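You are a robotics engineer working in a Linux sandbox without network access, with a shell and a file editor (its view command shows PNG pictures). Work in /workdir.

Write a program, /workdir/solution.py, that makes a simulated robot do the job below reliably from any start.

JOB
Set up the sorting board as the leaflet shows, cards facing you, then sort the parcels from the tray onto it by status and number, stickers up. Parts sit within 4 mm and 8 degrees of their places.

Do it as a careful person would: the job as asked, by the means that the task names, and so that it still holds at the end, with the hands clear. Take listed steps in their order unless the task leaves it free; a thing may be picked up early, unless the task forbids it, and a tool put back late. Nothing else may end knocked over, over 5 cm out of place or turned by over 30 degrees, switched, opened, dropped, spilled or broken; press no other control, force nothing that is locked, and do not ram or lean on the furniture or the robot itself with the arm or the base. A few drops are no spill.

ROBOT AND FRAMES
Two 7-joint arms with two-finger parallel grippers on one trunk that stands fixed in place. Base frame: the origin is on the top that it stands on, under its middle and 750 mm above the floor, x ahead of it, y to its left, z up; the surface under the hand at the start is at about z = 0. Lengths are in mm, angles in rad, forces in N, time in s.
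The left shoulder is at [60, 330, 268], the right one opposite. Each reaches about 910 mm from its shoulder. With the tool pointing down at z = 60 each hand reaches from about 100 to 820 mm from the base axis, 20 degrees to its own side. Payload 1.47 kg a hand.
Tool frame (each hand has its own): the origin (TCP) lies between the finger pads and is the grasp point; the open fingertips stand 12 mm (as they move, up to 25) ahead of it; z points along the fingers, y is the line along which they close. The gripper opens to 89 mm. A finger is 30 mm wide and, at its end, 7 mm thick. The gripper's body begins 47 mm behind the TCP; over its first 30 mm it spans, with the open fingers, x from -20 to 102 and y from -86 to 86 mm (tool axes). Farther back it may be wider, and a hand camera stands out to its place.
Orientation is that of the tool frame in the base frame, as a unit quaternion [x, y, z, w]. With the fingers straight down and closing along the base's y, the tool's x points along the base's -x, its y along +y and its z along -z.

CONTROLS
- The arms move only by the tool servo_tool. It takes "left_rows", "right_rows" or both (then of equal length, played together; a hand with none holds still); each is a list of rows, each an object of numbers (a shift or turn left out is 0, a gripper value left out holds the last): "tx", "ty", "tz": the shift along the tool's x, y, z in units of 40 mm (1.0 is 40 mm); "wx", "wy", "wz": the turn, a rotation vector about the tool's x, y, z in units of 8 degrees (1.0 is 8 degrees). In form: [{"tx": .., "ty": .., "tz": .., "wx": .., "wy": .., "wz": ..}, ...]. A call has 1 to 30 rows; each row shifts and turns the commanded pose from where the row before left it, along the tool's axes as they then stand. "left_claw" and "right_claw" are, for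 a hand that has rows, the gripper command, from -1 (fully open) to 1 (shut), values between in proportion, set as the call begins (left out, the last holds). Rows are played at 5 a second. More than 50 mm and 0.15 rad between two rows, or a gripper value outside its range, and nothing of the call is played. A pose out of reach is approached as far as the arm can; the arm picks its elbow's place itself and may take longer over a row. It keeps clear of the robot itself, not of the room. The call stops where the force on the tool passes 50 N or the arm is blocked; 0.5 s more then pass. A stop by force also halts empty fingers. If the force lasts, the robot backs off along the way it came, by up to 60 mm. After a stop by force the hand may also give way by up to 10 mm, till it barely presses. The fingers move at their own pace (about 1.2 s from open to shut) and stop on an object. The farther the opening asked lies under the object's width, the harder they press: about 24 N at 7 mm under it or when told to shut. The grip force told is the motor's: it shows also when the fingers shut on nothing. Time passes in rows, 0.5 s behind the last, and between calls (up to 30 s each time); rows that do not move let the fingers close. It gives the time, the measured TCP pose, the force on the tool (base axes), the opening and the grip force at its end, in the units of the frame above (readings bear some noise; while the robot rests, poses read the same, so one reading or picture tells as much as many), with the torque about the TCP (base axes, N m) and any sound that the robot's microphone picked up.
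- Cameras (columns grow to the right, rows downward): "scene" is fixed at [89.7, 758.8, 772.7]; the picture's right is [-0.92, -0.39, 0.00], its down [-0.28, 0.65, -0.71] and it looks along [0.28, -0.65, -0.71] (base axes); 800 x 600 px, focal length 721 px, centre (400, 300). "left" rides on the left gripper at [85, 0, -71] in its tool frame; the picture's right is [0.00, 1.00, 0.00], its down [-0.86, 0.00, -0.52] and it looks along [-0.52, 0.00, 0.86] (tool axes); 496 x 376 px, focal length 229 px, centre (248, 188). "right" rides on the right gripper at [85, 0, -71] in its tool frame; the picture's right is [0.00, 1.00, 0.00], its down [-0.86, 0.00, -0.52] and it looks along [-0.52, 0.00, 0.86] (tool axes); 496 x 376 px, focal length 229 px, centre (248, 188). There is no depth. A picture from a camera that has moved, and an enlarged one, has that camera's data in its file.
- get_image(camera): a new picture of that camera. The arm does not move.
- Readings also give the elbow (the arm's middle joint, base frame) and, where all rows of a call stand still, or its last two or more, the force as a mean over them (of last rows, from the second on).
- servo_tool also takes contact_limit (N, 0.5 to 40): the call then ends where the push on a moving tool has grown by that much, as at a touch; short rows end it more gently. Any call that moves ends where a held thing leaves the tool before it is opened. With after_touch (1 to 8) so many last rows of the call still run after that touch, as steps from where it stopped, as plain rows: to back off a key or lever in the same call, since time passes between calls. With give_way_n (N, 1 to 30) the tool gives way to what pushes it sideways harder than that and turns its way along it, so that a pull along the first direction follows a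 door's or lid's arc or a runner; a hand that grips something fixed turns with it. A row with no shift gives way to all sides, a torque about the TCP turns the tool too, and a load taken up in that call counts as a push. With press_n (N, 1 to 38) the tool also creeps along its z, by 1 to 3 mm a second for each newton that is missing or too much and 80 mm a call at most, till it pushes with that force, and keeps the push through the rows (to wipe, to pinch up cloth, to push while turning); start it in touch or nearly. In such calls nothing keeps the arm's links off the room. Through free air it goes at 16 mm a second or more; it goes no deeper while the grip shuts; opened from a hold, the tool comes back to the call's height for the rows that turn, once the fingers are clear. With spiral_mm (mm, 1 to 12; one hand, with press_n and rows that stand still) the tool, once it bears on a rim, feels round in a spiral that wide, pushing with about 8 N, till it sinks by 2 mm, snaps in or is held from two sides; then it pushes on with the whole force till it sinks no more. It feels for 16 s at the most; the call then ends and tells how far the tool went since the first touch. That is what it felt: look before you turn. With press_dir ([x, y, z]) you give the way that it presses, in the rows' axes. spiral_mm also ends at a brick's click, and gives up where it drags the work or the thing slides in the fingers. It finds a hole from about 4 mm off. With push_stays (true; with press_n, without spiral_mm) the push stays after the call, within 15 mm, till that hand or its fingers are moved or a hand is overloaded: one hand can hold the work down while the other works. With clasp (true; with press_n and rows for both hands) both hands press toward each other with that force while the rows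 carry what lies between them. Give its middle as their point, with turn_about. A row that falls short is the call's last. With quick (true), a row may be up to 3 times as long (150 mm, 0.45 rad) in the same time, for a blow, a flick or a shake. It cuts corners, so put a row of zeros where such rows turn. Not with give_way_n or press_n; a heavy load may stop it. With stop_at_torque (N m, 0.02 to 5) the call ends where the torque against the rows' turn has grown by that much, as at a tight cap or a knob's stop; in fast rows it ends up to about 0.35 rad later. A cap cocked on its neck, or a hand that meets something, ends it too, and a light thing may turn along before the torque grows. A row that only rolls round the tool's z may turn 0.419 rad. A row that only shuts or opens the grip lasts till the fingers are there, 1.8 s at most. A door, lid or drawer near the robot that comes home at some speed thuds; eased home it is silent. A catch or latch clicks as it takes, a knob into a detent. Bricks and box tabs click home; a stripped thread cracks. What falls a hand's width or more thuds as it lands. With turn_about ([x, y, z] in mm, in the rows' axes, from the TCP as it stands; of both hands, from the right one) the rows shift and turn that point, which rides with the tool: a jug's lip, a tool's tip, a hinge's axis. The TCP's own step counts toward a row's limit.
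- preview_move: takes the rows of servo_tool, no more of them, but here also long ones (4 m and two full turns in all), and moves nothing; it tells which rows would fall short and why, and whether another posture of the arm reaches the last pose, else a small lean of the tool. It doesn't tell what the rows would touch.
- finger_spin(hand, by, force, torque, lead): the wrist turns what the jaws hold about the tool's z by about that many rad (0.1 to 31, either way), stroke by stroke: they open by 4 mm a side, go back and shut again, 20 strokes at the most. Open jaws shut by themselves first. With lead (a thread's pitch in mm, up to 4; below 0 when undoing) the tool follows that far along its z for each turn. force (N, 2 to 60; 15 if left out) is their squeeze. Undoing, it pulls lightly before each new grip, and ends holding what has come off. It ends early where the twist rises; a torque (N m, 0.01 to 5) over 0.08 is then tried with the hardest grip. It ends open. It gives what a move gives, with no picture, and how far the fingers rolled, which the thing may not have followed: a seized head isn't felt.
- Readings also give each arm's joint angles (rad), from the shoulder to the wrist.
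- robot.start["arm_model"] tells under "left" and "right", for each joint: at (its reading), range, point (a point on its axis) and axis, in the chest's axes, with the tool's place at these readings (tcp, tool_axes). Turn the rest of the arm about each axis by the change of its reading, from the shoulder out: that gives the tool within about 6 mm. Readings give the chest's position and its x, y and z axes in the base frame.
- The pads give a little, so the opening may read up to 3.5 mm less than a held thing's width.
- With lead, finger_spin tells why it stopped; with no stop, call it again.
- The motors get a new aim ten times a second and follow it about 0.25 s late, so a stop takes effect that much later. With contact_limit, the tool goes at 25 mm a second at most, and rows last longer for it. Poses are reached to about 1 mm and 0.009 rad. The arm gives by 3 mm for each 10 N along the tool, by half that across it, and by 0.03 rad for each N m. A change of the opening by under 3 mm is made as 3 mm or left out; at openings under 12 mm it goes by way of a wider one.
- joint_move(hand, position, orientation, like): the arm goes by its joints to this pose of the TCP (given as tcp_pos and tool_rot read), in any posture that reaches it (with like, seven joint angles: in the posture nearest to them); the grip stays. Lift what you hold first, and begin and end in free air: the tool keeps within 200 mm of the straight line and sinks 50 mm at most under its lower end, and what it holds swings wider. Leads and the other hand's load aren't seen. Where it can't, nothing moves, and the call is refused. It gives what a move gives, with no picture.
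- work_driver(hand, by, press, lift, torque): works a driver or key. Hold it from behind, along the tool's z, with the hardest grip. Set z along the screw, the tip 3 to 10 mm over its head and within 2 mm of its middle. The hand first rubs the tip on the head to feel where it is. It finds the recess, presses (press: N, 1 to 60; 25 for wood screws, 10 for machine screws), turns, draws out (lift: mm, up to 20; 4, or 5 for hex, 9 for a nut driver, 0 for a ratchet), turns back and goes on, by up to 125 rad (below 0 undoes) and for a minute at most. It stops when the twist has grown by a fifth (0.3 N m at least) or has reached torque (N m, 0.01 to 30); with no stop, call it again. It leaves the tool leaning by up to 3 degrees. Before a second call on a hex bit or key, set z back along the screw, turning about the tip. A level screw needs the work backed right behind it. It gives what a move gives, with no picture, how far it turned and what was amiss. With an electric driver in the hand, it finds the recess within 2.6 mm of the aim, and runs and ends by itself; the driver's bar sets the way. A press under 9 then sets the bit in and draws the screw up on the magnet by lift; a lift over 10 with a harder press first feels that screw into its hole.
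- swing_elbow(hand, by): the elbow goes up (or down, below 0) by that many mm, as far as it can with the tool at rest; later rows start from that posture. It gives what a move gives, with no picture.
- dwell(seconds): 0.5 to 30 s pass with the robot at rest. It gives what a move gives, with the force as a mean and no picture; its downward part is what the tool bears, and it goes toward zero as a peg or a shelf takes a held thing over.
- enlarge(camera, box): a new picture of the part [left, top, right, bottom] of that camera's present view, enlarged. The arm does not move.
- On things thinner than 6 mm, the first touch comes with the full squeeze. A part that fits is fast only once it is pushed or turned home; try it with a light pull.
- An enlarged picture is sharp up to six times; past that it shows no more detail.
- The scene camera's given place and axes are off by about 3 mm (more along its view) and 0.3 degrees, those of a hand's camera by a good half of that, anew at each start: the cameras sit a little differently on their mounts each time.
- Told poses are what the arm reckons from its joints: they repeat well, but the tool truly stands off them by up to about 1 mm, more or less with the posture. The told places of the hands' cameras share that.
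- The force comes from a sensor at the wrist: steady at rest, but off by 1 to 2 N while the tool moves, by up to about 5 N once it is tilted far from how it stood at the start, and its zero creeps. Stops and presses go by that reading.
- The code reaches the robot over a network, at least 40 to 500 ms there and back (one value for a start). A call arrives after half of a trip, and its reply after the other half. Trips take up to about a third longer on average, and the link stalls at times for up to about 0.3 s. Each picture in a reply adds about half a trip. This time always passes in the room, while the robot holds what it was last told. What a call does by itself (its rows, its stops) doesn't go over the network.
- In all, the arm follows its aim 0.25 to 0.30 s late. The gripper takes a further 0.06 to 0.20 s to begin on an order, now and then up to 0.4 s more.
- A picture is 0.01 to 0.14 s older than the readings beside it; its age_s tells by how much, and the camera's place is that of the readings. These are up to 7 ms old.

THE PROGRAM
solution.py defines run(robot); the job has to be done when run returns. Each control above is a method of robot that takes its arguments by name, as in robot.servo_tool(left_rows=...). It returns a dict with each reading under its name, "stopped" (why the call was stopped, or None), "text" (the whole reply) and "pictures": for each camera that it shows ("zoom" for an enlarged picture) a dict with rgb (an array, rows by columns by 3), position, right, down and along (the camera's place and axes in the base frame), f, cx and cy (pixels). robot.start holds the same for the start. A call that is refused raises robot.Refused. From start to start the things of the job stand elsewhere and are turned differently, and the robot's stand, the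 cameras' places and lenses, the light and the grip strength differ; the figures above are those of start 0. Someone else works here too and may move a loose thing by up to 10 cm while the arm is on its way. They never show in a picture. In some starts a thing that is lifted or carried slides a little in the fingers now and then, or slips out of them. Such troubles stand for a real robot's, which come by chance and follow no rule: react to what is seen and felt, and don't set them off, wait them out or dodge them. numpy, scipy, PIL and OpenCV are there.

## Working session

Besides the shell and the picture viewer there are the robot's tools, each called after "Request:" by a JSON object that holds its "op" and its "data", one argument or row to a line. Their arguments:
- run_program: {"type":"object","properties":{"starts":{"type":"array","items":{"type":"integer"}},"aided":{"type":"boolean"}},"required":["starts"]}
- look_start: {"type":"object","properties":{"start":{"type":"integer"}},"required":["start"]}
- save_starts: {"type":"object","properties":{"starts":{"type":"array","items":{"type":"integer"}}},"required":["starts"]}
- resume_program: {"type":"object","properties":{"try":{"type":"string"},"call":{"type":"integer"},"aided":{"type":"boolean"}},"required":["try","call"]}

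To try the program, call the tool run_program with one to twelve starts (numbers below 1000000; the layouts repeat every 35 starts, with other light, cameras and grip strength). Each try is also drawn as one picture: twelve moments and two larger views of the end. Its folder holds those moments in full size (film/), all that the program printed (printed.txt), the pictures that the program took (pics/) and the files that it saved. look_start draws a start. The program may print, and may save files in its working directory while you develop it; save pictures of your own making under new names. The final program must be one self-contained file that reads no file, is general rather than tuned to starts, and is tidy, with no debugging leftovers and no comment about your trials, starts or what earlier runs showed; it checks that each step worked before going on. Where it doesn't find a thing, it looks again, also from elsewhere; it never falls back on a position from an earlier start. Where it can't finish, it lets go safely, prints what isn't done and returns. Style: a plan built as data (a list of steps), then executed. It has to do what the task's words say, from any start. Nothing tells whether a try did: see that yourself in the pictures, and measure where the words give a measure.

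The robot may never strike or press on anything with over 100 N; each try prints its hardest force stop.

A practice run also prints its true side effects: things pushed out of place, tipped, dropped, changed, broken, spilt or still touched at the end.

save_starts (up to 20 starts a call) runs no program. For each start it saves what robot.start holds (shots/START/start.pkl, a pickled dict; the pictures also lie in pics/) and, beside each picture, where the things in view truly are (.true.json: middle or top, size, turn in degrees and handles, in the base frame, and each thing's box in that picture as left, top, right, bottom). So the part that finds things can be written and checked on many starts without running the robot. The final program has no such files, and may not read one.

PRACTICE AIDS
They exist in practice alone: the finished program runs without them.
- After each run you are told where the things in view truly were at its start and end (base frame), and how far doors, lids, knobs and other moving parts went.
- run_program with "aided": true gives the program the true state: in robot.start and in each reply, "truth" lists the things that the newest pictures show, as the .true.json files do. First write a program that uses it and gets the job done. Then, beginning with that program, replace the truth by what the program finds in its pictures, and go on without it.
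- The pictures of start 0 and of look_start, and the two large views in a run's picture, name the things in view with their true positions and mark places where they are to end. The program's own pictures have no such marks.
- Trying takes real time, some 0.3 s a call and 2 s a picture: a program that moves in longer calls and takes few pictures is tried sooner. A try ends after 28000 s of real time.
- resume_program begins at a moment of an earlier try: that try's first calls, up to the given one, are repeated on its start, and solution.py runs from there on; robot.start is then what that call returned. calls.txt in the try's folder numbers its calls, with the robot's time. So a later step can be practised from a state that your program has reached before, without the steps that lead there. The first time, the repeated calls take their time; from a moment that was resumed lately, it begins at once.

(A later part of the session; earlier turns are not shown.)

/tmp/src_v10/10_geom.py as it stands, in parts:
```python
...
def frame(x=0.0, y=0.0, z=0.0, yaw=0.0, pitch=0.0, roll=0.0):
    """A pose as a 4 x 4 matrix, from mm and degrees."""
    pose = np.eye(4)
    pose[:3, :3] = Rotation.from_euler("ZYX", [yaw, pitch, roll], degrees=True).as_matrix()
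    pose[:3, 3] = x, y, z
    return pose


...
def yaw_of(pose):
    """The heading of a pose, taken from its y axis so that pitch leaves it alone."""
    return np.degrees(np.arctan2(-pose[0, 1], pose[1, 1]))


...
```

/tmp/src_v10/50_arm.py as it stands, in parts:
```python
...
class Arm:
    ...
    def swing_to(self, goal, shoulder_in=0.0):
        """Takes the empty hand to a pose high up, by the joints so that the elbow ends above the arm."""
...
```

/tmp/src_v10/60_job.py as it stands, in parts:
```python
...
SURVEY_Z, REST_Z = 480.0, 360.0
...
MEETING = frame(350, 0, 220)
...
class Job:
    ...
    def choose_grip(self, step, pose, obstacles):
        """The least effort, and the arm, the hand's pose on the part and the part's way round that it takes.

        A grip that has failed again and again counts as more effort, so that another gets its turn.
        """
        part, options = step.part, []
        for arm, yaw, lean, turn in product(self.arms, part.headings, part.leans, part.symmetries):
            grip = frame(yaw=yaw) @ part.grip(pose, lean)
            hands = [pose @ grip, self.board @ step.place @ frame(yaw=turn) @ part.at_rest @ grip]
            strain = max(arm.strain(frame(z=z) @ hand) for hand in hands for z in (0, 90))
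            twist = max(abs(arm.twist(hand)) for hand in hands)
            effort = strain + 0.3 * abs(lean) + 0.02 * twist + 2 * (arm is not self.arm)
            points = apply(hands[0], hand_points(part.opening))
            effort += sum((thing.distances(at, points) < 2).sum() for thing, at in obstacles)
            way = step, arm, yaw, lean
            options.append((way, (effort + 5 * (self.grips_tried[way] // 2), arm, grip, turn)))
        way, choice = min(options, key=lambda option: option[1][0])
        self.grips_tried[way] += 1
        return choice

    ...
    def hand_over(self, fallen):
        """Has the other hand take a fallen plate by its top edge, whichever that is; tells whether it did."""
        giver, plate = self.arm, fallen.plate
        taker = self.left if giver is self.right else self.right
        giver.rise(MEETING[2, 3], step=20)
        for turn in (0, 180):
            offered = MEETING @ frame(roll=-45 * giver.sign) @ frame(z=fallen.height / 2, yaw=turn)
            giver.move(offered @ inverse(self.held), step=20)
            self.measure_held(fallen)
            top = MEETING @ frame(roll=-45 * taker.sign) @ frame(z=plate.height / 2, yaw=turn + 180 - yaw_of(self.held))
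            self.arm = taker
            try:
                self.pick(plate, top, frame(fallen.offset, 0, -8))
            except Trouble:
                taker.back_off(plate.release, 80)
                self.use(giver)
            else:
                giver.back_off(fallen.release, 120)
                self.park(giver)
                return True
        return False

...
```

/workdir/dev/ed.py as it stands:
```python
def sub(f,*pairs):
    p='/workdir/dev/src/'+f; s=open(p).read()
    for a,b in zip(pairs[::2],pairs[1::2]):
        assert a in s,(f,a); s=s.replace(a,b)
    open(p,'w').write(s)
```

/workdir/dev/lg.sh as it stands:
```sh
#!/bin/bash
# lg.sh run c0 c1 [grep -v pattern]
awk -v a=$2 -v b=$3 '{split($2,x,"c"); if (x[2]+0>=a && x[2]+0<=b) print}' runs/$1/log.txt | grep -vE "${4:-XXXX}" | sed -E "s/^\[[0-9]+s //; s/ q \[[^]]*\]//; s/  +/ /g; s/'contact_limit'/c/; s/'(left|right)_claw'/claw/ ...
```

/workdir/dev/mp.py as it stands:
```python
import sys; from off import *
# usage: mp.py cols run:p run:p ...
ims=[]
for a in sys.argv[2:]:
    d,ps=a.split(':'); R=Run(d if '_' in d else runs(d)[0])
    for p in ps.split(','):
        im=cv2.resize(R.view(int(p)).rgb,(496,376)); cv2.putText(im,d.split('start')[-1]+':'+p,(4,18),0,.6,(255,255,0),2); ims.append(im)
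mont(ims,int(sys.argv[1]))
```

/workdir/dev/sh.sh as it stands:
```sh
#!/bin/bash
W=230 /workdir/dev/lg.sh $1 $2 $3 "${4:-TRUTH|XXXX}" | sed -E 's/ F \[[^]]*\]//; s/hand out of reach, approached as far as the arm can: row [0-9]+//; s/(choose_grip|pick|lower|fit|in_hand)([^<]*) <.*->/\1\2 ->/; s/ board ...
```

```bash
cd /workdir; cat dev/res.py dev/r.py dev/drop.py dev/k.py; grep -m3 -i "mount" runs/053_start14/log.txt | cut -c1-250; python3 - <<'E'
import cv2,glob,numpy as np
ims=[cv2.imread(sorted(glob.glob(f'/workdir/runs/053_start{s}/film/*.png'))[-1]) for s in (14,16,18,6)]
cv2.imwrite('/workdir/dev/a.png',np.vstack([np.hstack(ims[:2]),np.hstack(ims[2:])]))
E
```

```text
# ======== resume harness: RES set below
def _exec(self):
    for arm,m in zip(self.arms,RES['mounts']): arm.mount=frame(*m)
    self.board=frame(*RES['board']); self.arm=self.arms[RES['arm']]
    for i in RES['placed']: s=self.plan[i]; self.placed[s]=s.place@frame(z=s.part.height)
    if 'pre' in RES: RES['pre'](self)
    for i in RES['do']:
        if not self.persist(self.plan[i].label,self.put,self.plan[i]): break
Job.execute=_exec
_ai=Arm.__init__
def _arm_init(self,robot,side):
    if side not in robot.start.get('pictures',{}): robot.start.setdefault('pictures',{})[side]=robot.get_image(camera=side)['pictures'][side]
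    robot.start.setdefault('arm_model',{s:{'point':[[60,330*g,0]]} for s,g in (('left',1),('right',-1))})
    _ai(self,robot,side)
Arm.__init__=_arm_init
RES={}

# ======== drop harness
_sd=Job.set_down; _dropped=set(); _rng=[None]; _kind=[None]
def _set_down(self,step,turn):
    part,arm=step.part,self.arm
    if step in _dropped or not isinstance(part,_kind[0]): return _sd(self,step,turn)
    _dropped.add(step)
    goal=at_height(upright(self.board@step.place@frame(*part.lookout,part.height,turn)),CLEAR_Z+part.height)@inverse(self.held)
    arm.rise(goal[2,3],step=20)
    path=arm.path([goal],20); k=int(_rng[0].integers(1,len(path)))
    arm.move(path[k-1],step=20,settle=0)
    arm.move(path[min(k+2,len(path)-1)],step=20,**{arm.side+'_claw':max(-1,1-2*(arm.reading('gripper_width')+10)/89)})
    L('DROP',step)
    raise Trouble('dropped on purpose')
Job.set_down=_set_down
def _exec(self):
    _rng[0]=np.random.default_rng(int(self.left.camera.rgb.sum())+SEED); _kind[0]=KINDS[_rng[0].integers(len(KINDS))]
    print('MODE',_kind[0].__name__)
    self.clear_arms()
    for arm in self.arms: self.persist('cal',self.calibrate,arm)
    for step in {Divider:self.plan[:5],Card:self.plan[:9],Parcel:self.plan[:5]+self.plan[9:]}[_kind[0]]:
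        if not self.persist(step.label,self.put,step):
            print('FAILED',step.label)
            return
    print('Done')
Job.execute=_exec

_fi=Job.find; _misses=Counter()
def _find(self,part):
    if _misses[part]>=2: raise Trouble('skip')
    try: return _fi(self,part)
    except Trouble as t:
        _misses[part]+='to be seen' in str(t); raise
Job.find=_find
_pu=Job.put
def _put(self,step):
    if _misses[step.part]>=2: raise Trouble('skip')
    _pu(self,step)
Job.put=_put
SEED=11; KINDS=(Divider,Card,Parcel)
[38s c27 p8]    camera_mount (, , , , , ) <328.1 -183.7 0.0 -1.3 0.0 0.0> -> (<0.7 0.3 -1.4 0.1 0.2 -0.0>, <325.7 -186.3 -0.0 -1.0 0.0 0.0>)
[72s c50 p16]    camera_mount (, , , , , ) <327.6 -183.6 0.0 -1.3 0.0 0.0> -> (<1.1 1.4 0.6 0.1 0.2 -0.0>, <326.2 -186.4 -0.0 -1.3 0.0 0.0>)
```

View /workdir/dev/a.png

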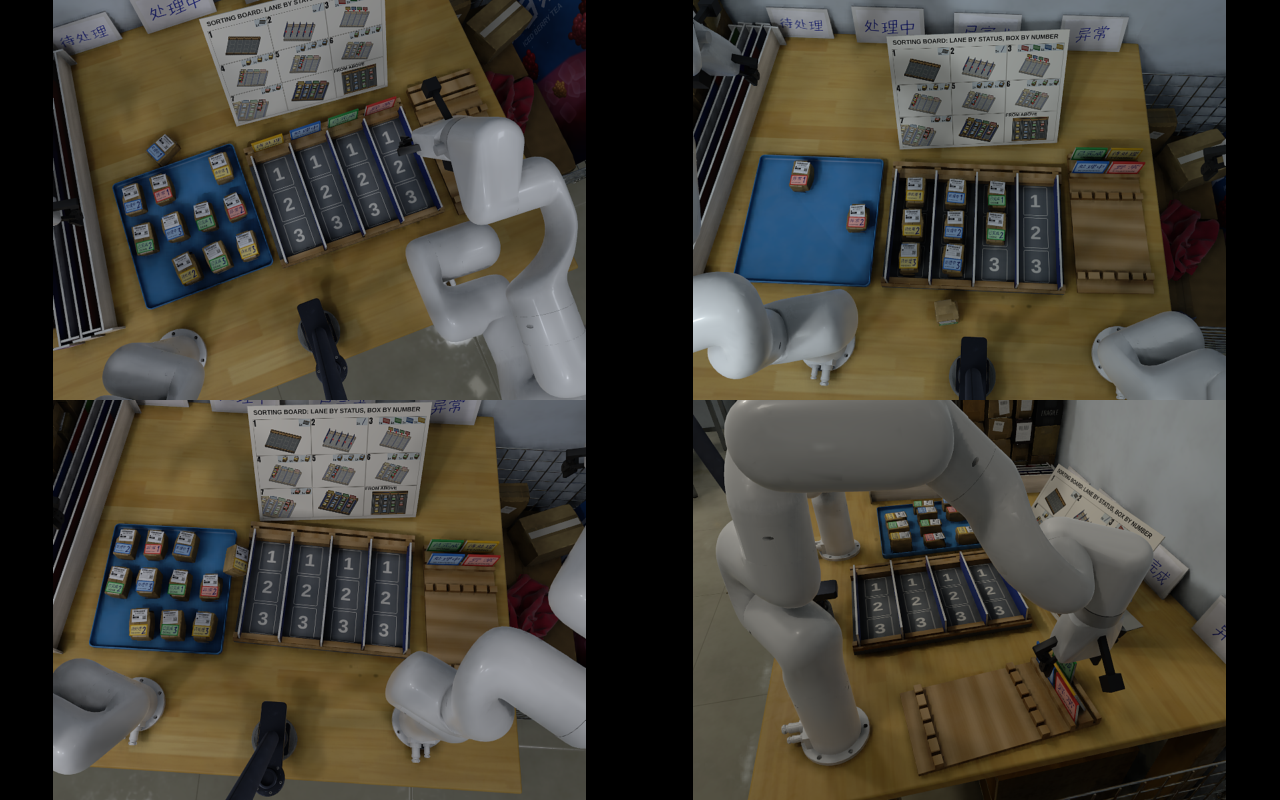

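```bash
cd /workdir/dev; cat off.py; python3 - <<'E'
from ed import sub
sub('src/60_job.py','''            self.arm = taker
            try:
''','''            self.arm = taker
            try:
                taker.swing_to(frame(MEETING[0, 3], 300 * taker.sign, REST_Z), shoulder_in=-0.8)
''')
sub('src/60_job.py','''            way = step, arm, yaw, lean
''','''            way = self.step, type(part), arm, round(yaw_of(hands[0]) / 90) % 4, lean
''')
E
cat ed.py; cd ..; echo "RES=dict(mounts=[(.7,.3,-1.4,.1,.2,0),(1.1,1.4,.6,.1,.2,0)],board=(326,-186.3,0,-1.3),arm=1,placed=range(7),do=[7],pre=lambda s:(s.last_seen.update({s.plan[7]:np.array([280.,-524])}),s.first_seen.update({s.plan[0].part:frame(281,-524,53)})))" > dev/r.py; dev/mk.sh dev/trace.py dev/res.py dev/r.py
```

```text
import sys,glob,time,pickle,re,json,os; sys.path.insert(0,'/workdir/dev')
from v import save
exec(''.join(open(f).read() for f in sorted(glob.glob('/workdir/dev/src/*.py'))))
np.set_printoptions(suppress=True,precision=2,linewidth=200)
def S(x): return 'None' if x is None else '<'+' '.join(f'{v:.1f}' for v in [*x[:3,3],*Rotation.from_matrix(x[:3,:3]).as_euler('ZYX',degrees=True)])+'>'
def poses(l): return [frame(*map(float,x.split())) for x in re.findall(r'<([-\d. ]+)>',l)]
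class Run:
    def __init__(s,d):
        s.d=d; s.fs=sorted([f for f in glob.glob(f'/workdir/runs/{d}/pics/*.png') if not f.split('/')[-1].startswith('000')],key=lambda f:int(f.split('/')[-1].split('_')[0]))
        s.lines=[l for l in open(f'/workdir/runs/{d}/log.txt') if l[0]=='[']; s.mount={}; s.hand={}; m={'l':np.eye(4),'r':np.eye(4)}; h='l'; hp=None
        k=re.search(r'RES=dict\(mounts=(\[.*?\])',open(f'/workdir/runs/{d}/solution.py').read())
        if k: m=dict(zip('lr',[frame(*x) for x in eval(k[1])]))
        for l in s.lines:
            p=s.p(l)
            for q in range(max(s.mount,default=0)+1,p+1): s.mount[q]=m[h]; s.hand[q]=hp
            k=re.search(r'\. [sj] (\w) ',l)
            if k: h=k[1]; hp=poses(l)[0]
            if 'camera_mount' in l and '->' in l: m[h]=poses(l.split('->')[1])[0]
    def p(s,l): return int(re.search(r' p(\d+)\]',l)[1])
    def view(s,p):
        f=s.fs[p-1+len(s.fs)-max(s.mount)]; j=json.load(open(f[:-3]+'json')); j['rgb']=cv2.imread(f)[...,::-1]
        return View.of(j,s.mount[p])
    def grep(s,pat): return [(s.p(l),l) for l in s.lines if re.search(pat,l)]
def mont(ims,cols,f='/workdir/dev/a.png',g=.8):
    ims=[np.clip(i,0,255) for i in ims]; ims+=[ims[0]*0]*(-len(ims)%cols)
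    save(f,np.vstack([np.hstack(ims[i:i+cols]) for i in range(0,len(ims),cols)]),g)
def pano(R,p):
    u,l=R.view(p),R.view(p+1); return replace(u,rgb=np.vstack([u.rgb,l.rgb]))
def runs(*pre): return [d.split('/')[-1] for p in pre for d in sorted(glob.glob(f'/workdir/runs/{p}_start*'))]
def pmap(f,xs):
    import multiprocessing as mp
    with mp.Pool(min(len(xs),os.cpu_count())) as P: return P.map(f,xs,1)
def sub(f,*pairs):
    p='/workdir/dev/src/'+f; s=open(p).read()
    for a,b in zip(pairs[::2],pairs[1::2]):
        assert a in s,(f,a); s=s.replace(a,b)
    open(p,'w').write(s)
1701 solution.pyTraceback (most recent call last):
  File "<stdin>", line 2, in <module>
  File "/workdir/dev/ed.py", line 2, in sub
    p='/workdir/dev/src/'+f; s=open(p).read()
                               ~~~~^^^
FileNotFoundError: [Errno 2] No such file or directory: '/workdir/dev/src/src/60_job.py'
```

```bash
cd /workdir/dev; python3 - <<'E'
from ed import sub
sub('60_job.py','''            self.arm = taker
            try:
''','''            self.arm = taker
            try:
                taker.swing_to(frame(MEETING[0, 3], 300 * taker.sign, REST_Z), shoulder_in=-0.8)
''','''            way = step, arm, yaw, lean
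''','''            way = self.step, type(part), arm, round(yaw_of(hands[0]) / 90) % 4, lean
''')
E
cd ..; dev/mk.sh dev/trace.py dev/res.py dev/r.py
```

```text
1702 solution.py
```

Request:
{"op": "resume_program", "data": {
  "try": "053_start14",
  "call": 433,
  "aided": true
}}

```text
start 14: the program ran to its end; ended at 884 s after 144 calls; force stops 0; side effects: none; picture: runs/055_start14/film.png
truly, at the start (base frame, mm): sorting board middle [326.0, -186.0, 16.0], turned -91.0 degrees; short divider middle [282.0, -456.0, 31.0], turned -91.0 degrees; short divider middle [281.0, -490.0, 31.0], turned -91.0 degrees; short divider middle [281.0, -524.0, 31.0], turned -91.0 degrees; short divider middle [280.0, -558.0, 31.0], turned -91.0 degrees; short divider middle [280.0, -592.0, 31.0], turned -91.0 degrees; lane card middle [485.0, -570.0, 43.0], turned -91.0 degrees; lane card middle [448.0, -482.0, 43.0], turned -91.0 degrees; lane card middle [486.0, -482.0, 43.0], turned -91.0 degrees; lane card middle [447.0, -570.0, 43.0], turned -91.0 degrees; small parcel middle [461.0, 93.0, 25.0], turned -91.0 degrees; small parcel middle [249.0, 249.0, 22.0], turned -86.0 degrees; small parcel middle [249.0, 93.0, 28.0], turned -91.0 degrees; small parcel middle [564.0, 221.0, 21.0], turned -151.0 degrees; small parcel middle [461.0, 327.0, 21.0], turned -93.0 degrees; small parcel middle [355.0, 249.0, 27.0], turned -88.0 degrees
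truly, at the end (base frame, mm): sorting board middle [326.0, -186.0, 16.0], turned -91.0 degrees; short divider middle [316.0, 14.0, 37.0], turned -91.0 degrees; short divider middle [315.0, -87.0, 37.0], turned -91.0 degrees; short divider middle [314.0, -186.0, 37.0], turned -91.0 degrees; short divider middle [311.0, -286.0, 37.0], turned -91.0 degrees; short divider middle [309.0, -386.0, 37.0], turned -91.0 degrees; lane card middle [474.0, -39.0, 49.0], turned -91.0 degrees; lane card middle [472.0, -139.0, 49.0], turned -91.0 degrees; lane card middle [470.0, -239.0, 49.0], turned -91.0 degrees; lane card middle [447.0, -570.0, 43.0], turned -91.0 degrees; small parcel middle [461.0, 93.0, 25.0], turned -91.0 degrees; small parcel middle [249.0, 249.0, 22.0], turned -86.0 degrees; small parcel middle [249.0, 93.0, 28.0], turned -91.0 degrees; small parcel middle [564.0, 221.0, 21.0], turned -151.0 degrees; small parcel middle [461.0, 327.0, 21.0], turned -93.0 degrees; small parcel middle [355.0, 249.0, 27.0], turned -88.0 degrees
```

```bash
cd /workdir; grep -A32 ">> hand_over" runs/055_start14/log.txt | grep -v TRUTH | sed -E 's/ F \[[^]]*\]//; s/  +/ /g' | cut -c1-170; grep -E "PRINT|leant" runs/055_start14/log.txt | cut -c1-150; grep -E "find |Bare|search|TRUTH" runs/053_start18/log.txt | tail -6 | cut -c1-200;  grep -E "find |Bare|search|TRUTH" runs/053_start16/log.txt | tail -4 | cut -c1-200
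```

```text
[661s c22 p11] >> hand_over fallen green card
[663s c23 p11] . s r 10 <279.1 -548.6 220.1 -90.4 0.4 0.1> w 69.30 6 q [ -1.6 -0.7 0.7 2.5 0.5 1.2 0.4 100. -166. 513. ]
[670s c24 p11] . s r 30 <316.1 -124.8 230.2 123.0 -0.3 -35.4> w 69.30 6 q [ 0.3 -1.1 0.5 3. 0.6 0.6 -1.9 -167. -385. 452. ]
[672s c25 p11] . s r 9 <325.8 -12.0 233.2 179.8 -0.4 -45.0> w 69.30 6 q [ 1.2 -0.5 -0.5 2.7 0.8 0.5 -3.1 42. -434. 546. ]
[672s c26 p12] in_hand fallen green card <-23.7 -0.2 -14.5 -179.7 -0.0 0.2> -> <-23.7 0.0 -14.5 180.0 0.0 0.0>
[676s c27 p12] . j l 0 <350.0 300.2 360.3 -0.1 -0.1 0.2> w 88.80 0 q [ -0.4 -0.7 0.3 2.2 0.2 1.6 -0.2 -65. 253. 527. ]
[678s c28 p12] . s l 8 <373.6 61.5 282.1 0.2 0.1 -45.2> w 88.80 0 q [ -0.2 -0.5 0.4 2.5 1.1 1.2 -0.2 -36. 292. 547. ]
[678s c29 p13] fit <350.0 24.7 244.7 0.0 0.0 -45.0> -> (<349.9 25.7 243.8 2.2 2.2 -45.0>, ([ 0 0 14 14]))
[679s c30 p13] . s l 1 {'left_claw': -1.0} <373.6 61.6 282.1 0.2 0.1 -45.2> w 88.80 0 q [ -0.2 -0.5 0.4 2.5 1.1 1.2 -0.2 -36. 292. 547. ]
[681s c31 p13] . s l 6 <374.3 118.3 339.1 0.2 0.1 -45.2> w 88.80 0 q [ -0.2 -0.6 0.3 2.4 1. 1.4 -0.2 -51. 289. 541. ]
[682s c32 p13] . s l 1 {'left_claw': -1.0} <374.3 118.1 338.9 0.2 0.1 -45.2> w 88.80 0 q [ -0.2 -0.6 0.3 2.4 1. 1.4 -0.2 -51. 289. 541. ]
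[684s c33 p13] . j l 0 <349.6 373.7 360.4 0.0 0.1 0.1> w 88.80 0 q [ 0.6 -0.7 -0.5 2.2 -0.3 1.6 0.2 -60. 439. 518. ]
[692s c34 p13] . s r 30 <368.9 -11.5 231.5 16.3 -0.1 36.9> w 69.30 6 q [ 0.2 -0.2 0.4 2.3 0.9 1. -0.3 45. -314. 565. ]
[694s c35 p13] . s r 4 <373.6 -11.4 231.5 0.1 -0.3 44.8> w 69.30 6 q [ 0.2 -0.3 0.4 2.5 1.2 0.8 -0.2 14. -320. 562. ]
[694s c36 p14] in_hand fallen green card <-23.7 0.0 -14.5 180.0 0.0 0.0> -> <-23.7 0.0 -14.5 180.0 0.0 0.0>
[696s c37 p14] . j l 0 <350.1 300.3 360.5 -0.1 0.0 0.1> w 88.80 0 q [ -0.4 -0.7 0.4 2.2 0.2 1.6 -0.2 -65. 252. 527. ]
[703s c38 p14] . s l 29 <326.5 60.8 281.6 -179.9 -0.0 45.0> w 88.80 0 q [ 1.2 -0.8 -0.6 2.7 0.4 0.7 -2.8 16. 501. 507. ]
[703s c39 p15] fit <350.0 24.7 244.7 180.0 0.0 45.0> -> (<350.0 20.9 248.6 -179.9 -0.1 45.0>, ([0 0 1 1]))
[704s c40 p15] . s l 1 {'left_claw': -1.0} <326.5 60.8 281.7 -179.7 0.0 45.0> w 88.80 0 q [ 1.2 -0.8 -0.6 2.7 0.4 0.7 -2.8 15. 501. 507. ]
[706s c41 p15] . s l 6 <326.2 117.9 337.7 -179.8 0.2 45.0> w 88.80 0 q [ 1. -0.9 -0.6 2.6 0.3 0.9 -2.7 -28. 521. 479. ]
[706s c42 p15] . s l 1 {'left_claw': -1.0} <326.3 117.7 337.6 -179.9 0.1 44.9> w 88.80 0 q [ 1. -0.9 -0.6 2.6 0.3 0.9 -2.7 -27. 521. 479. ]
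[711s c43 p15] . j l 0 <350.3 374.0 360.1 -0.1 -0.1 0.0> w 88.80 0 q [ 0.6 -0.7 -0.5 2.2 -0.3 1.6 0.2 -61. 438. 518. ]
[711s c43 p15] >> put_back fallen green card <281.0 -524.0 13.0 180.0 0.0 0.0>
[717s c44 p15] . s r 29 <302.9 -523.8 123.7 -0.1 0.3 -0.0> w 69.30 6 q [ -0.6 -0.4 -0.1 2.7 -0.1 0.8 -0.6 6. -300. 559. ]
--
[755s c70 p25] >> hand_over fallen green card
[758s c71 p25] . s r 10 <305.7 -524.2 219.8 0.5 0.1 -0.5> w 69.30 6 q [ -1.1 -0.6 0.4 2.6 0.2 1.1 -0.9 20. -215. 540. ]
[764s c72 p25] . s r 27 <374.0 -11.7 232.7 0.3 -0.5 44.9> w 69.30 6 q [ -0.6 -0.6 1. 2.5 1.4 1.2 -0.4 -29. -222. 531. ]
[764s c73 p26] in_hand fallen green card <-25.0 0.6 -14.2 -0.5 0.2 0.1> -> <-25.0 0.0 -14.2 0.0 0.0 0.0>
[766s c74 p26] . j l 0 <350.0 300.6 359.7 0.0 0.1 -0.0> w 88.80 0 q [ -0.4 -0.7 0.4 2.2 0.2 1.6 -0.2 -65. 251. 527. ]
[773s c75 p26] . s l 29 <325.8 61.5 281.6 -179.8 0.2 44.9> w 88.80 0 q [ 1.2 -0.8 -0.6 2.7 0.4 0.7 -2.8 15. 502. 507. ]
[773s c76 p27] fit <350.0 24.7 244.7 180.0 0.0 45.0> -> (<350.0 21.1 248.4 -180.0 -0.0 45.0>, ([0 0 1 2]))
[774s c77 p27] . s l 1 {'left_claw': -1.0} <325.7 61.5 281.6 -179.8 0.2 44.9> w 88.80 0 q [ 1.2 -0.8 -0.6 2.7 0.4 0.7 -2.8 14. 502. 506. ]
[776s c78 p27] . s l 6 <325.5 118.0 338.5 -179.8 0.2 44.9> w 88.80 0 q [ 1. -0.9 -0.6 2.6 0.3 0.9 -2.7 -29. 521. 478. ]
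[777s c79 p27] . s l 1 {'left_claw': -1.0} <325.3 117.7 338.3 -179.8 0.2 44.9> w 88.80 0 q [ 1. -0.9 -0.6 2.6 0.3 0.9 -2.7 -28. 521. 478. ]
[781s c80 p27] . j l 0 <350.2 373.3 359.9 0.1 0.2 0.2> w 88.80 0 q [ 0.6 -0.7 -0.5 2.2 -0.3 1.6 0.2 -60. 437. 518. ]
[788s c81 p27] . s r 30 <329.8 -11.4 231.0 163.7 -0.2 -36.9> w 69.30 6 q [ 0.4 -0.5 0.4 2.7 1. 0.6 -2.8 -45. -349. 546. ]
[789s c82 p27] . s r 4 <325.2 -12.1 231.0 180.0 -0.3 -44.9> w 69.30 5 q [ 1.2 -0.5 -0.5 2.7 0.8 0.5 -3. 45. -437. 545. ]
[789s c83 p28] in_hand fallen green card <-25.0 0.0 -14.2 0.0 0.0 0.0> -> <-25.0 0.0 -14.2 0.0 0.0 0.0>
[792s c84 p28] . j l 0 <350.2 299.7 359.8 -0.1 0.2 -0.0> w 88.80 0 q [ -0.4 -0.7 0.4 2.2 0.2 1.6 -0.2 -64. 253. 527. ]
[794s c85 p28] . s l 8 <374.7 62.3 281.8 0.1 -0.2 -45.1> w 88.80 0 q [ -0.2 -0.5 0.5 2.5 1.1 1.2 -0.2 -36. 289. 547. ]
[794s c86 p29] fit <350.0 24.7 244.7 -0.0 0.0 -45.0> -> (<351.4 25.4 244.1 0.2 0.2 -45.0>, ([ 3 0 16 15]))
[796s c87 p29] . s l 1 {'left_claw': 0.46} <374.6 62.4 281.7 0.1 -0.2 -45.1> w 23.70 0 q [ -0.2 -0.5 0.5 2.5 1.1 1.2 -0.2 -37. 289. 547. ]
[797s c88 p29] . s l 2 <375.2 46.0 265.5 0.2 0.2 -45.0> w 23.70 0 q [ -0.2 -0.5 0.5 2.5 1.1 1.1 -0.2 -26. 290. 550. ]
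[800s c89 p29] . s l 9 {'contact_limit': 6} <375.3 20.5 238.4 0.2 0.2 -45.0> w 23.70 0 q [ -0.1 -0.4 0.6 2.5 1.2 1. -0.3 -5. 292. 556. ]
[801s c90 p29] . s l 1 {'left_claw': 1.0} <375.2 20.4 238.5 0.3 0.2 -45.0> w 4.50 26 q [ -0.1 -0.4 0.6 2.5 1.2 1. -0.3 -5. 292. 556. ]
[801s c90 p29] pick green card <350.0 24.7 244.7 -0.0 0.0 -45.0> <24.0 0.0 -8.0 0.0 0.0 0.0> -> <351.4 25.4 244.1 0.2 0.2 -45.0>
[802s c91 p29] . s r 1 {'right_claw': -0.78} <325.2 -11.8 231.1 -180.0 -0.1 -45.0> w 79.50 0 q [ 1.2 -0.5 -0.5 2.7 0.8 0.5 -3.1 45. -437. 545. ]
[804s c92 p29] . s r 8 <325.2 -97.1 316.0 179.9 -0.0 -45.0> w 79.50 0 q [ 1. -0.8 -0.5 2.6 0.4 0.9 -2.8 -27. -499. 497. ]
[806s c93 p29] . s r 1 {'right_claw': -1.0} <325.2 -97.0 315.9 -180.0 -0.1 -45.0> w 88.50 0 q [ 1. -0.8 -0.5 2.6 0.4 0.9 -2.8 -27. -499. 497. ]
[810s c94 p29] . j r 0 <350.2 -449.8 360.5 -0.2 -0.1 0.0> w 88.50 0 q [ 0.4 -0.7 -0.5 2.2 -0.3 1.6 -0. -66. -410. 526. ]
[810s c94 p29] >> put_back green card <317.6 -36.6 84.3 -1.3 0.0 0.0>
[730s c50 p16] PRINT green card: it had fallen over
[825s c101 p30] PRINT green card: it had fallen over
[271s c189 p64]    find  yellow parcel 1 -> (yellow parcel 1, <461.2 191.7 43.8 -1.5 0.0 -0.1>)
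[284s c196 p65]    TRUTH small parcel 461.0 193.0 25.0 -92.0 0 50.0 70.0 43.0
[285s c197 p65]    TRUTH small parcel 461.0 192.0 127.0 -92.0 0 50.0 70.0 43.0
[286s c198 p65]    TRUTH small parcel 446.0 156.0 128.0 -92.0 0 50.0 70.0 43.0
[288s c199 p65]    TRUTH short divider 369.0 100.0 37.0 -92.0 6 5.0 278.0 45.0
[288s c199 p65]    TRUTH small parcel 425.0 134.0 35.0 -94.0 44 50.0 70.0 43.0
[1197s c927 p376]    find  green parcel 2 -> (green parcel 2, <307.6 130.4 93.3 -3.9 1.7 -0.1>)
[1206s c933 p377]    TRUTH short divider 337.0 104.0 37.0 -90.0 3 5.0 278.0 45.0
[1232s c953 p385]    find  green parcel 3 -> (green parcel 3, <249.2 369.5 46.7 -0.3 0.1 -0.1>)
[1251s c963 p386]    TRUTH small parcel 254.0 54.0 37.0 -91.0 0 51.0 68.0 46.0
```

```bash
cd /workdir; W=150 dev/sh.sh 053_start18 198 240; echo; W=150 dev/sh.sh 053_start16 962 1000 'TRUTH|bfit|fit '
```

```text
c198 p65] . s l 2 <445.3 156.7 140 -1.6 0 -0.2> w 49.90 28
c199 p65] . s l 4 {claw: -0.35} <422.1 102.5 140 -2.5 0 -0.2> w 60.10 0
c199 p65] DROP yellow parcel 1
c200 p65] . s l 1 {claw: -1} <422.1 102.7 139.8 -2.5 0 -0.2> w 88.70 0
c200 p65] PRINT yellow parcel 1: dropped on purpose
c200 p65] >> put yellow parcel 1
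c201 p65] . s l 2 <421.5 102.5 220.9 -2.5 -0.2 -0.2> w 88.70 0
c202 p65] . j l 0 <404.9 46.8 301.8 0.2 -24.1 0.1> w 88.70 0
c204 p67] bfit -> <373.4 -98 -0.1 -2.3 0 0> [38 28 36 36] [40 32 56 56]
c205 p68] bfit -> <434 49.7 57.9 -2.3 0 0> [0 0 0 0] [0 0 0 0]
c205 p68] inspect yellow parcel 1 False
c206 p68] . j l 0 <359.4 102.4 389.5 0 -16 0> w 88.70 0
c212 p73] . j l 0 <251.7 250.3 296.3 -0.2 -30.4 -0.3> w 88.70 0
c216 p76] . j l 0 <369.4 333.1 303.3 0 -21.8 0> w 88.70 0
c220 p79] . j l 0 <548.2 218.8 316.9 0.1 -9.6 -0.1> w 88.70 0
c223 p81] . j l 0 <547.5 -12 316.9 0.2 -9.5 0.2> w 88.70 0
c226 p83] . j l 0 <369.1 -127 303.8 0.2 -22.1 0> w 88.70 0
c229 p85] . j l 0 <252.1 -45.4 296.6 -0.1 -30.3 0> w 88.70 0
c232 p87] . j l 0 <348.2 62.1 389.6 -0.1 -16.3 0> w 88.70 0
c237 p91] . j l 0 <347.8 221.8 388.5 0.1 -15.9 -0.1> w 88.70 0

c962 p386] . s l 16 <209.9 52.6 142.5 0.2 7.2 0> w 52.90 27
c963 p386] . s l 4 {claw: -0.41} <204 -5.8 143.8 0.3 6.8 0> w 62.60 0
c963 p386] DROP green parcel 3
c964 p386] . s l 1 {claw: -1} <204 -5.8 143.8 0.3 6.8 0> w 88.90 0
c964 p386] PRINT green parcel 3: dropped on purpose
c964 p386] >> put green parcel 3
c965 p386] . s l 2 <204.4 -5.2 219.5 0.3 6.7 -0.1> w 88.90 0
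c966 p386] . j l 0 <205 -45.9 301.8 0.3 -24 -0.2> w 88.90 0
c969 p389] inspect green parcel 3 False
c970 p389] . j l 0 <348.1 -6.2 389.3 -0.1 -15.9 0> w 88.90 0
c975 p393] . j l 0 <228.6 141.8 308.1 -0.1 -16.4 0> w 88.90 0
c978 p395] . j l 0 <228.7 224.4 308.8 0 -16.4 -0.1> w 88.90 0
c981 p397] . j l 0 <330.5 108.8 317.1 0.1 -9.6 0.3> w 88.90 0
c984 p399] . j l 0 <331.4 -120.1 317.1 0.1 -9.8 0.2> w 88.90 0
c987 p401] . j l 0 <229.1 -235.1 308.4 0.2 -16.6 0.1> w 88.90 0
c990 p403] . j l 0 <228 -153.5 308.4 0 -16.4 0> w 88.90 0
c993 p405] . j l 0 <347.5 4 389.7 -0.1 -16 0> w 88.90 0
c998 p409] . j l 0 <350.8 449.5 359.9 0 0.2 0> w 88.90 0
c999 p409] . j r 0 <347.6 -154.8 389 0.2 -16.1 -0.4> w 88.90 0
```

```bash
cd /workdir/dev; python3 mp.py 4 055_start14:13,15,27,29 053_start18:71,74,77,80,82,84,86 053_start16:394,396,398,400,402; grep -A14 ">> hand_over" ../runs/0[45]*/log.txt | grep -E " fit <350" | sed -E 's/  +/ /g' | cut -c1-170
```

```text
../runs/045_start2/log.txt-[293s c182 p63] fit <350.0 15.9 235.9 180.0 0.0 45.0> -> (<349.3 15.4 236.4 180.0 0.0 45.0>, ([ 3 0 16 15]))
../runs/045_start8/log.txt-[199s c137 p47] fit <350.0 15.9 235.9 180.0 0.0 45.0> -> (<348.8 15.7 236.1 179.9 0.1 45.0>, ([ 3 0 14 12]))
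../runs/047_start11/log.txt-[453s c296 p92] fit <350.0 24.7 244.7 180.0 0.0 45.0> -> (<350.1 27.0 242.5 179.1 0.9 45.0>, ([ 0 0 23 2]))
../runs/047_start11/log.txt-[537s c341 p106] fit <350.0 24.7 244.7 180.0 0.0 45.0> -> (<350.0 27.7 241.8 180.0 0.0 45.0>, ([ 0 0 23 4]))
../runs/047_start15/log.txt-[657s c407 p154] fit <350.0 24.7 244.7 0.0 0.0 -45.0> -> (<350.0 24.7 244.8 -0.9 -0.9 -45.0>, ([0 0 2 3]))
../runs/047_start19/log.txt-[583s c373 p134] fit <350.0 24.7 244.7 180.0 0.0 45.0> -> (<351.2 26.0 243.5 -177.4 -2.6 44.9>, ([ 3 0 14 22]))
../runs/048_start11/log.txt-[451s c306 p101] fit <350.0 24.7 244.7 180.0 0.0 45.0> -> (<350.2 23.3 246.2 -176.8 -3.2 44.9>, ([0 0 4 2]))
../runs/048_start11/log.txt-[533s c351 p115] fit <350.0 24.7 244.7 180.0 0.0 45.0> -> (<350.0 27.8 241.7 179.6 0.4 45.0>, ([ 0 0 23 7]))
../runs/053_start10/log.txt-[341s c196 p74] fit <350.0 -15.9 235.9 0.0 0.0 45.0> -> (<350.0 -16.5 235.4 -0.8 0.8 45.0>, ([ 0 0 20 19]))
../runs/053_start10/log.txt-[604s c352 p124] fit <350.0 15.9 235.9 180.0 0.0 45.0> -> (<350.8 16.3 235.5 -179.9 -0.1 45.0>, ([ 3 0 16 15]))
../runs/053_start12/log.txt-[388s c240 p81] fit <350.0 15.9 235.9 180.0 0.0 45.0> -> (<349.8 17.0 234.8 -179.9 -0.1 45.0>, ([ 3 0 16 16]))
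../runs/053_start14/log.txt-[674s c459 p170] fit <350.0 24.7 244.7 0.0 0.0 -45.0> -> (<349.5 27.6 241.9 4.9 4.9 -44.8>, ([ 0 0 18 15]))
../runs/053_start21/log.txt-[524s c317 p106] fit <350.0 15.9 235.9 180.0 0.0 45.0> -> (<350.7 17.5 234.3 179.8 0.2 45.0>, ([ 2 0 5 11]))
../runs/053_start27/log.txt-[258s c137 p47] fit <350.0 15.9 235.9 180.0 0.0 45.0> -> (<350.1 18.1 233.7 178.4 1.6 45.0>, ([ 0 0 14 15]))
../runs/053_start27/log.txt-[359s c181 p61] fit <350.0 15.9 235.9 0.0 0.0 -45.0> -> (<353.0 17.7 234.1 -0.3 -0.3 -45.0>, ([ 3 0 17 20]))
../runs/053_start27/log.txt-[606s c318 p107] fit <350.0 15.9 235.9 180.0 0.0 45.0> -> (<349.9 16.2 235.6 179.8 0.2 45.0>, ([ 3 0 15 15]))
../runs/053_start33/log.txt-[286s c207 p73] fit <350.0 15.9 235.9 180.0 0.0 45.0> -> (<348.8 16.4 235.4 179.9 0.1 45.0>, ([ 3 0 13 13]))
../runs/053_start33/log.txt-[411s c294 p101] fit <350.0 15.9 235.9 180.0 0.0 45.0> -> (<349.8 15.6 236.2 180.0 0.0 45.0>, ([ 3 0 13 16]))
../runs/055_start14/log.txt-[678s c29 p13] fit <350.0 24.7 244.7 0.0 0.0 -45.0> -> (<349.9 25.7 243.8 2.2 2.2 -45.0>, ([ 0 0 14 14]))
../runs/055_start14/log.txt-[773s c76 p27] fit <350.0 24.7 244.7 180.0 0.0 45.0> -> (<350.0 21.1 248.4 -180.0 -0.0 45.0>, ([0 0 1 2]))
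```

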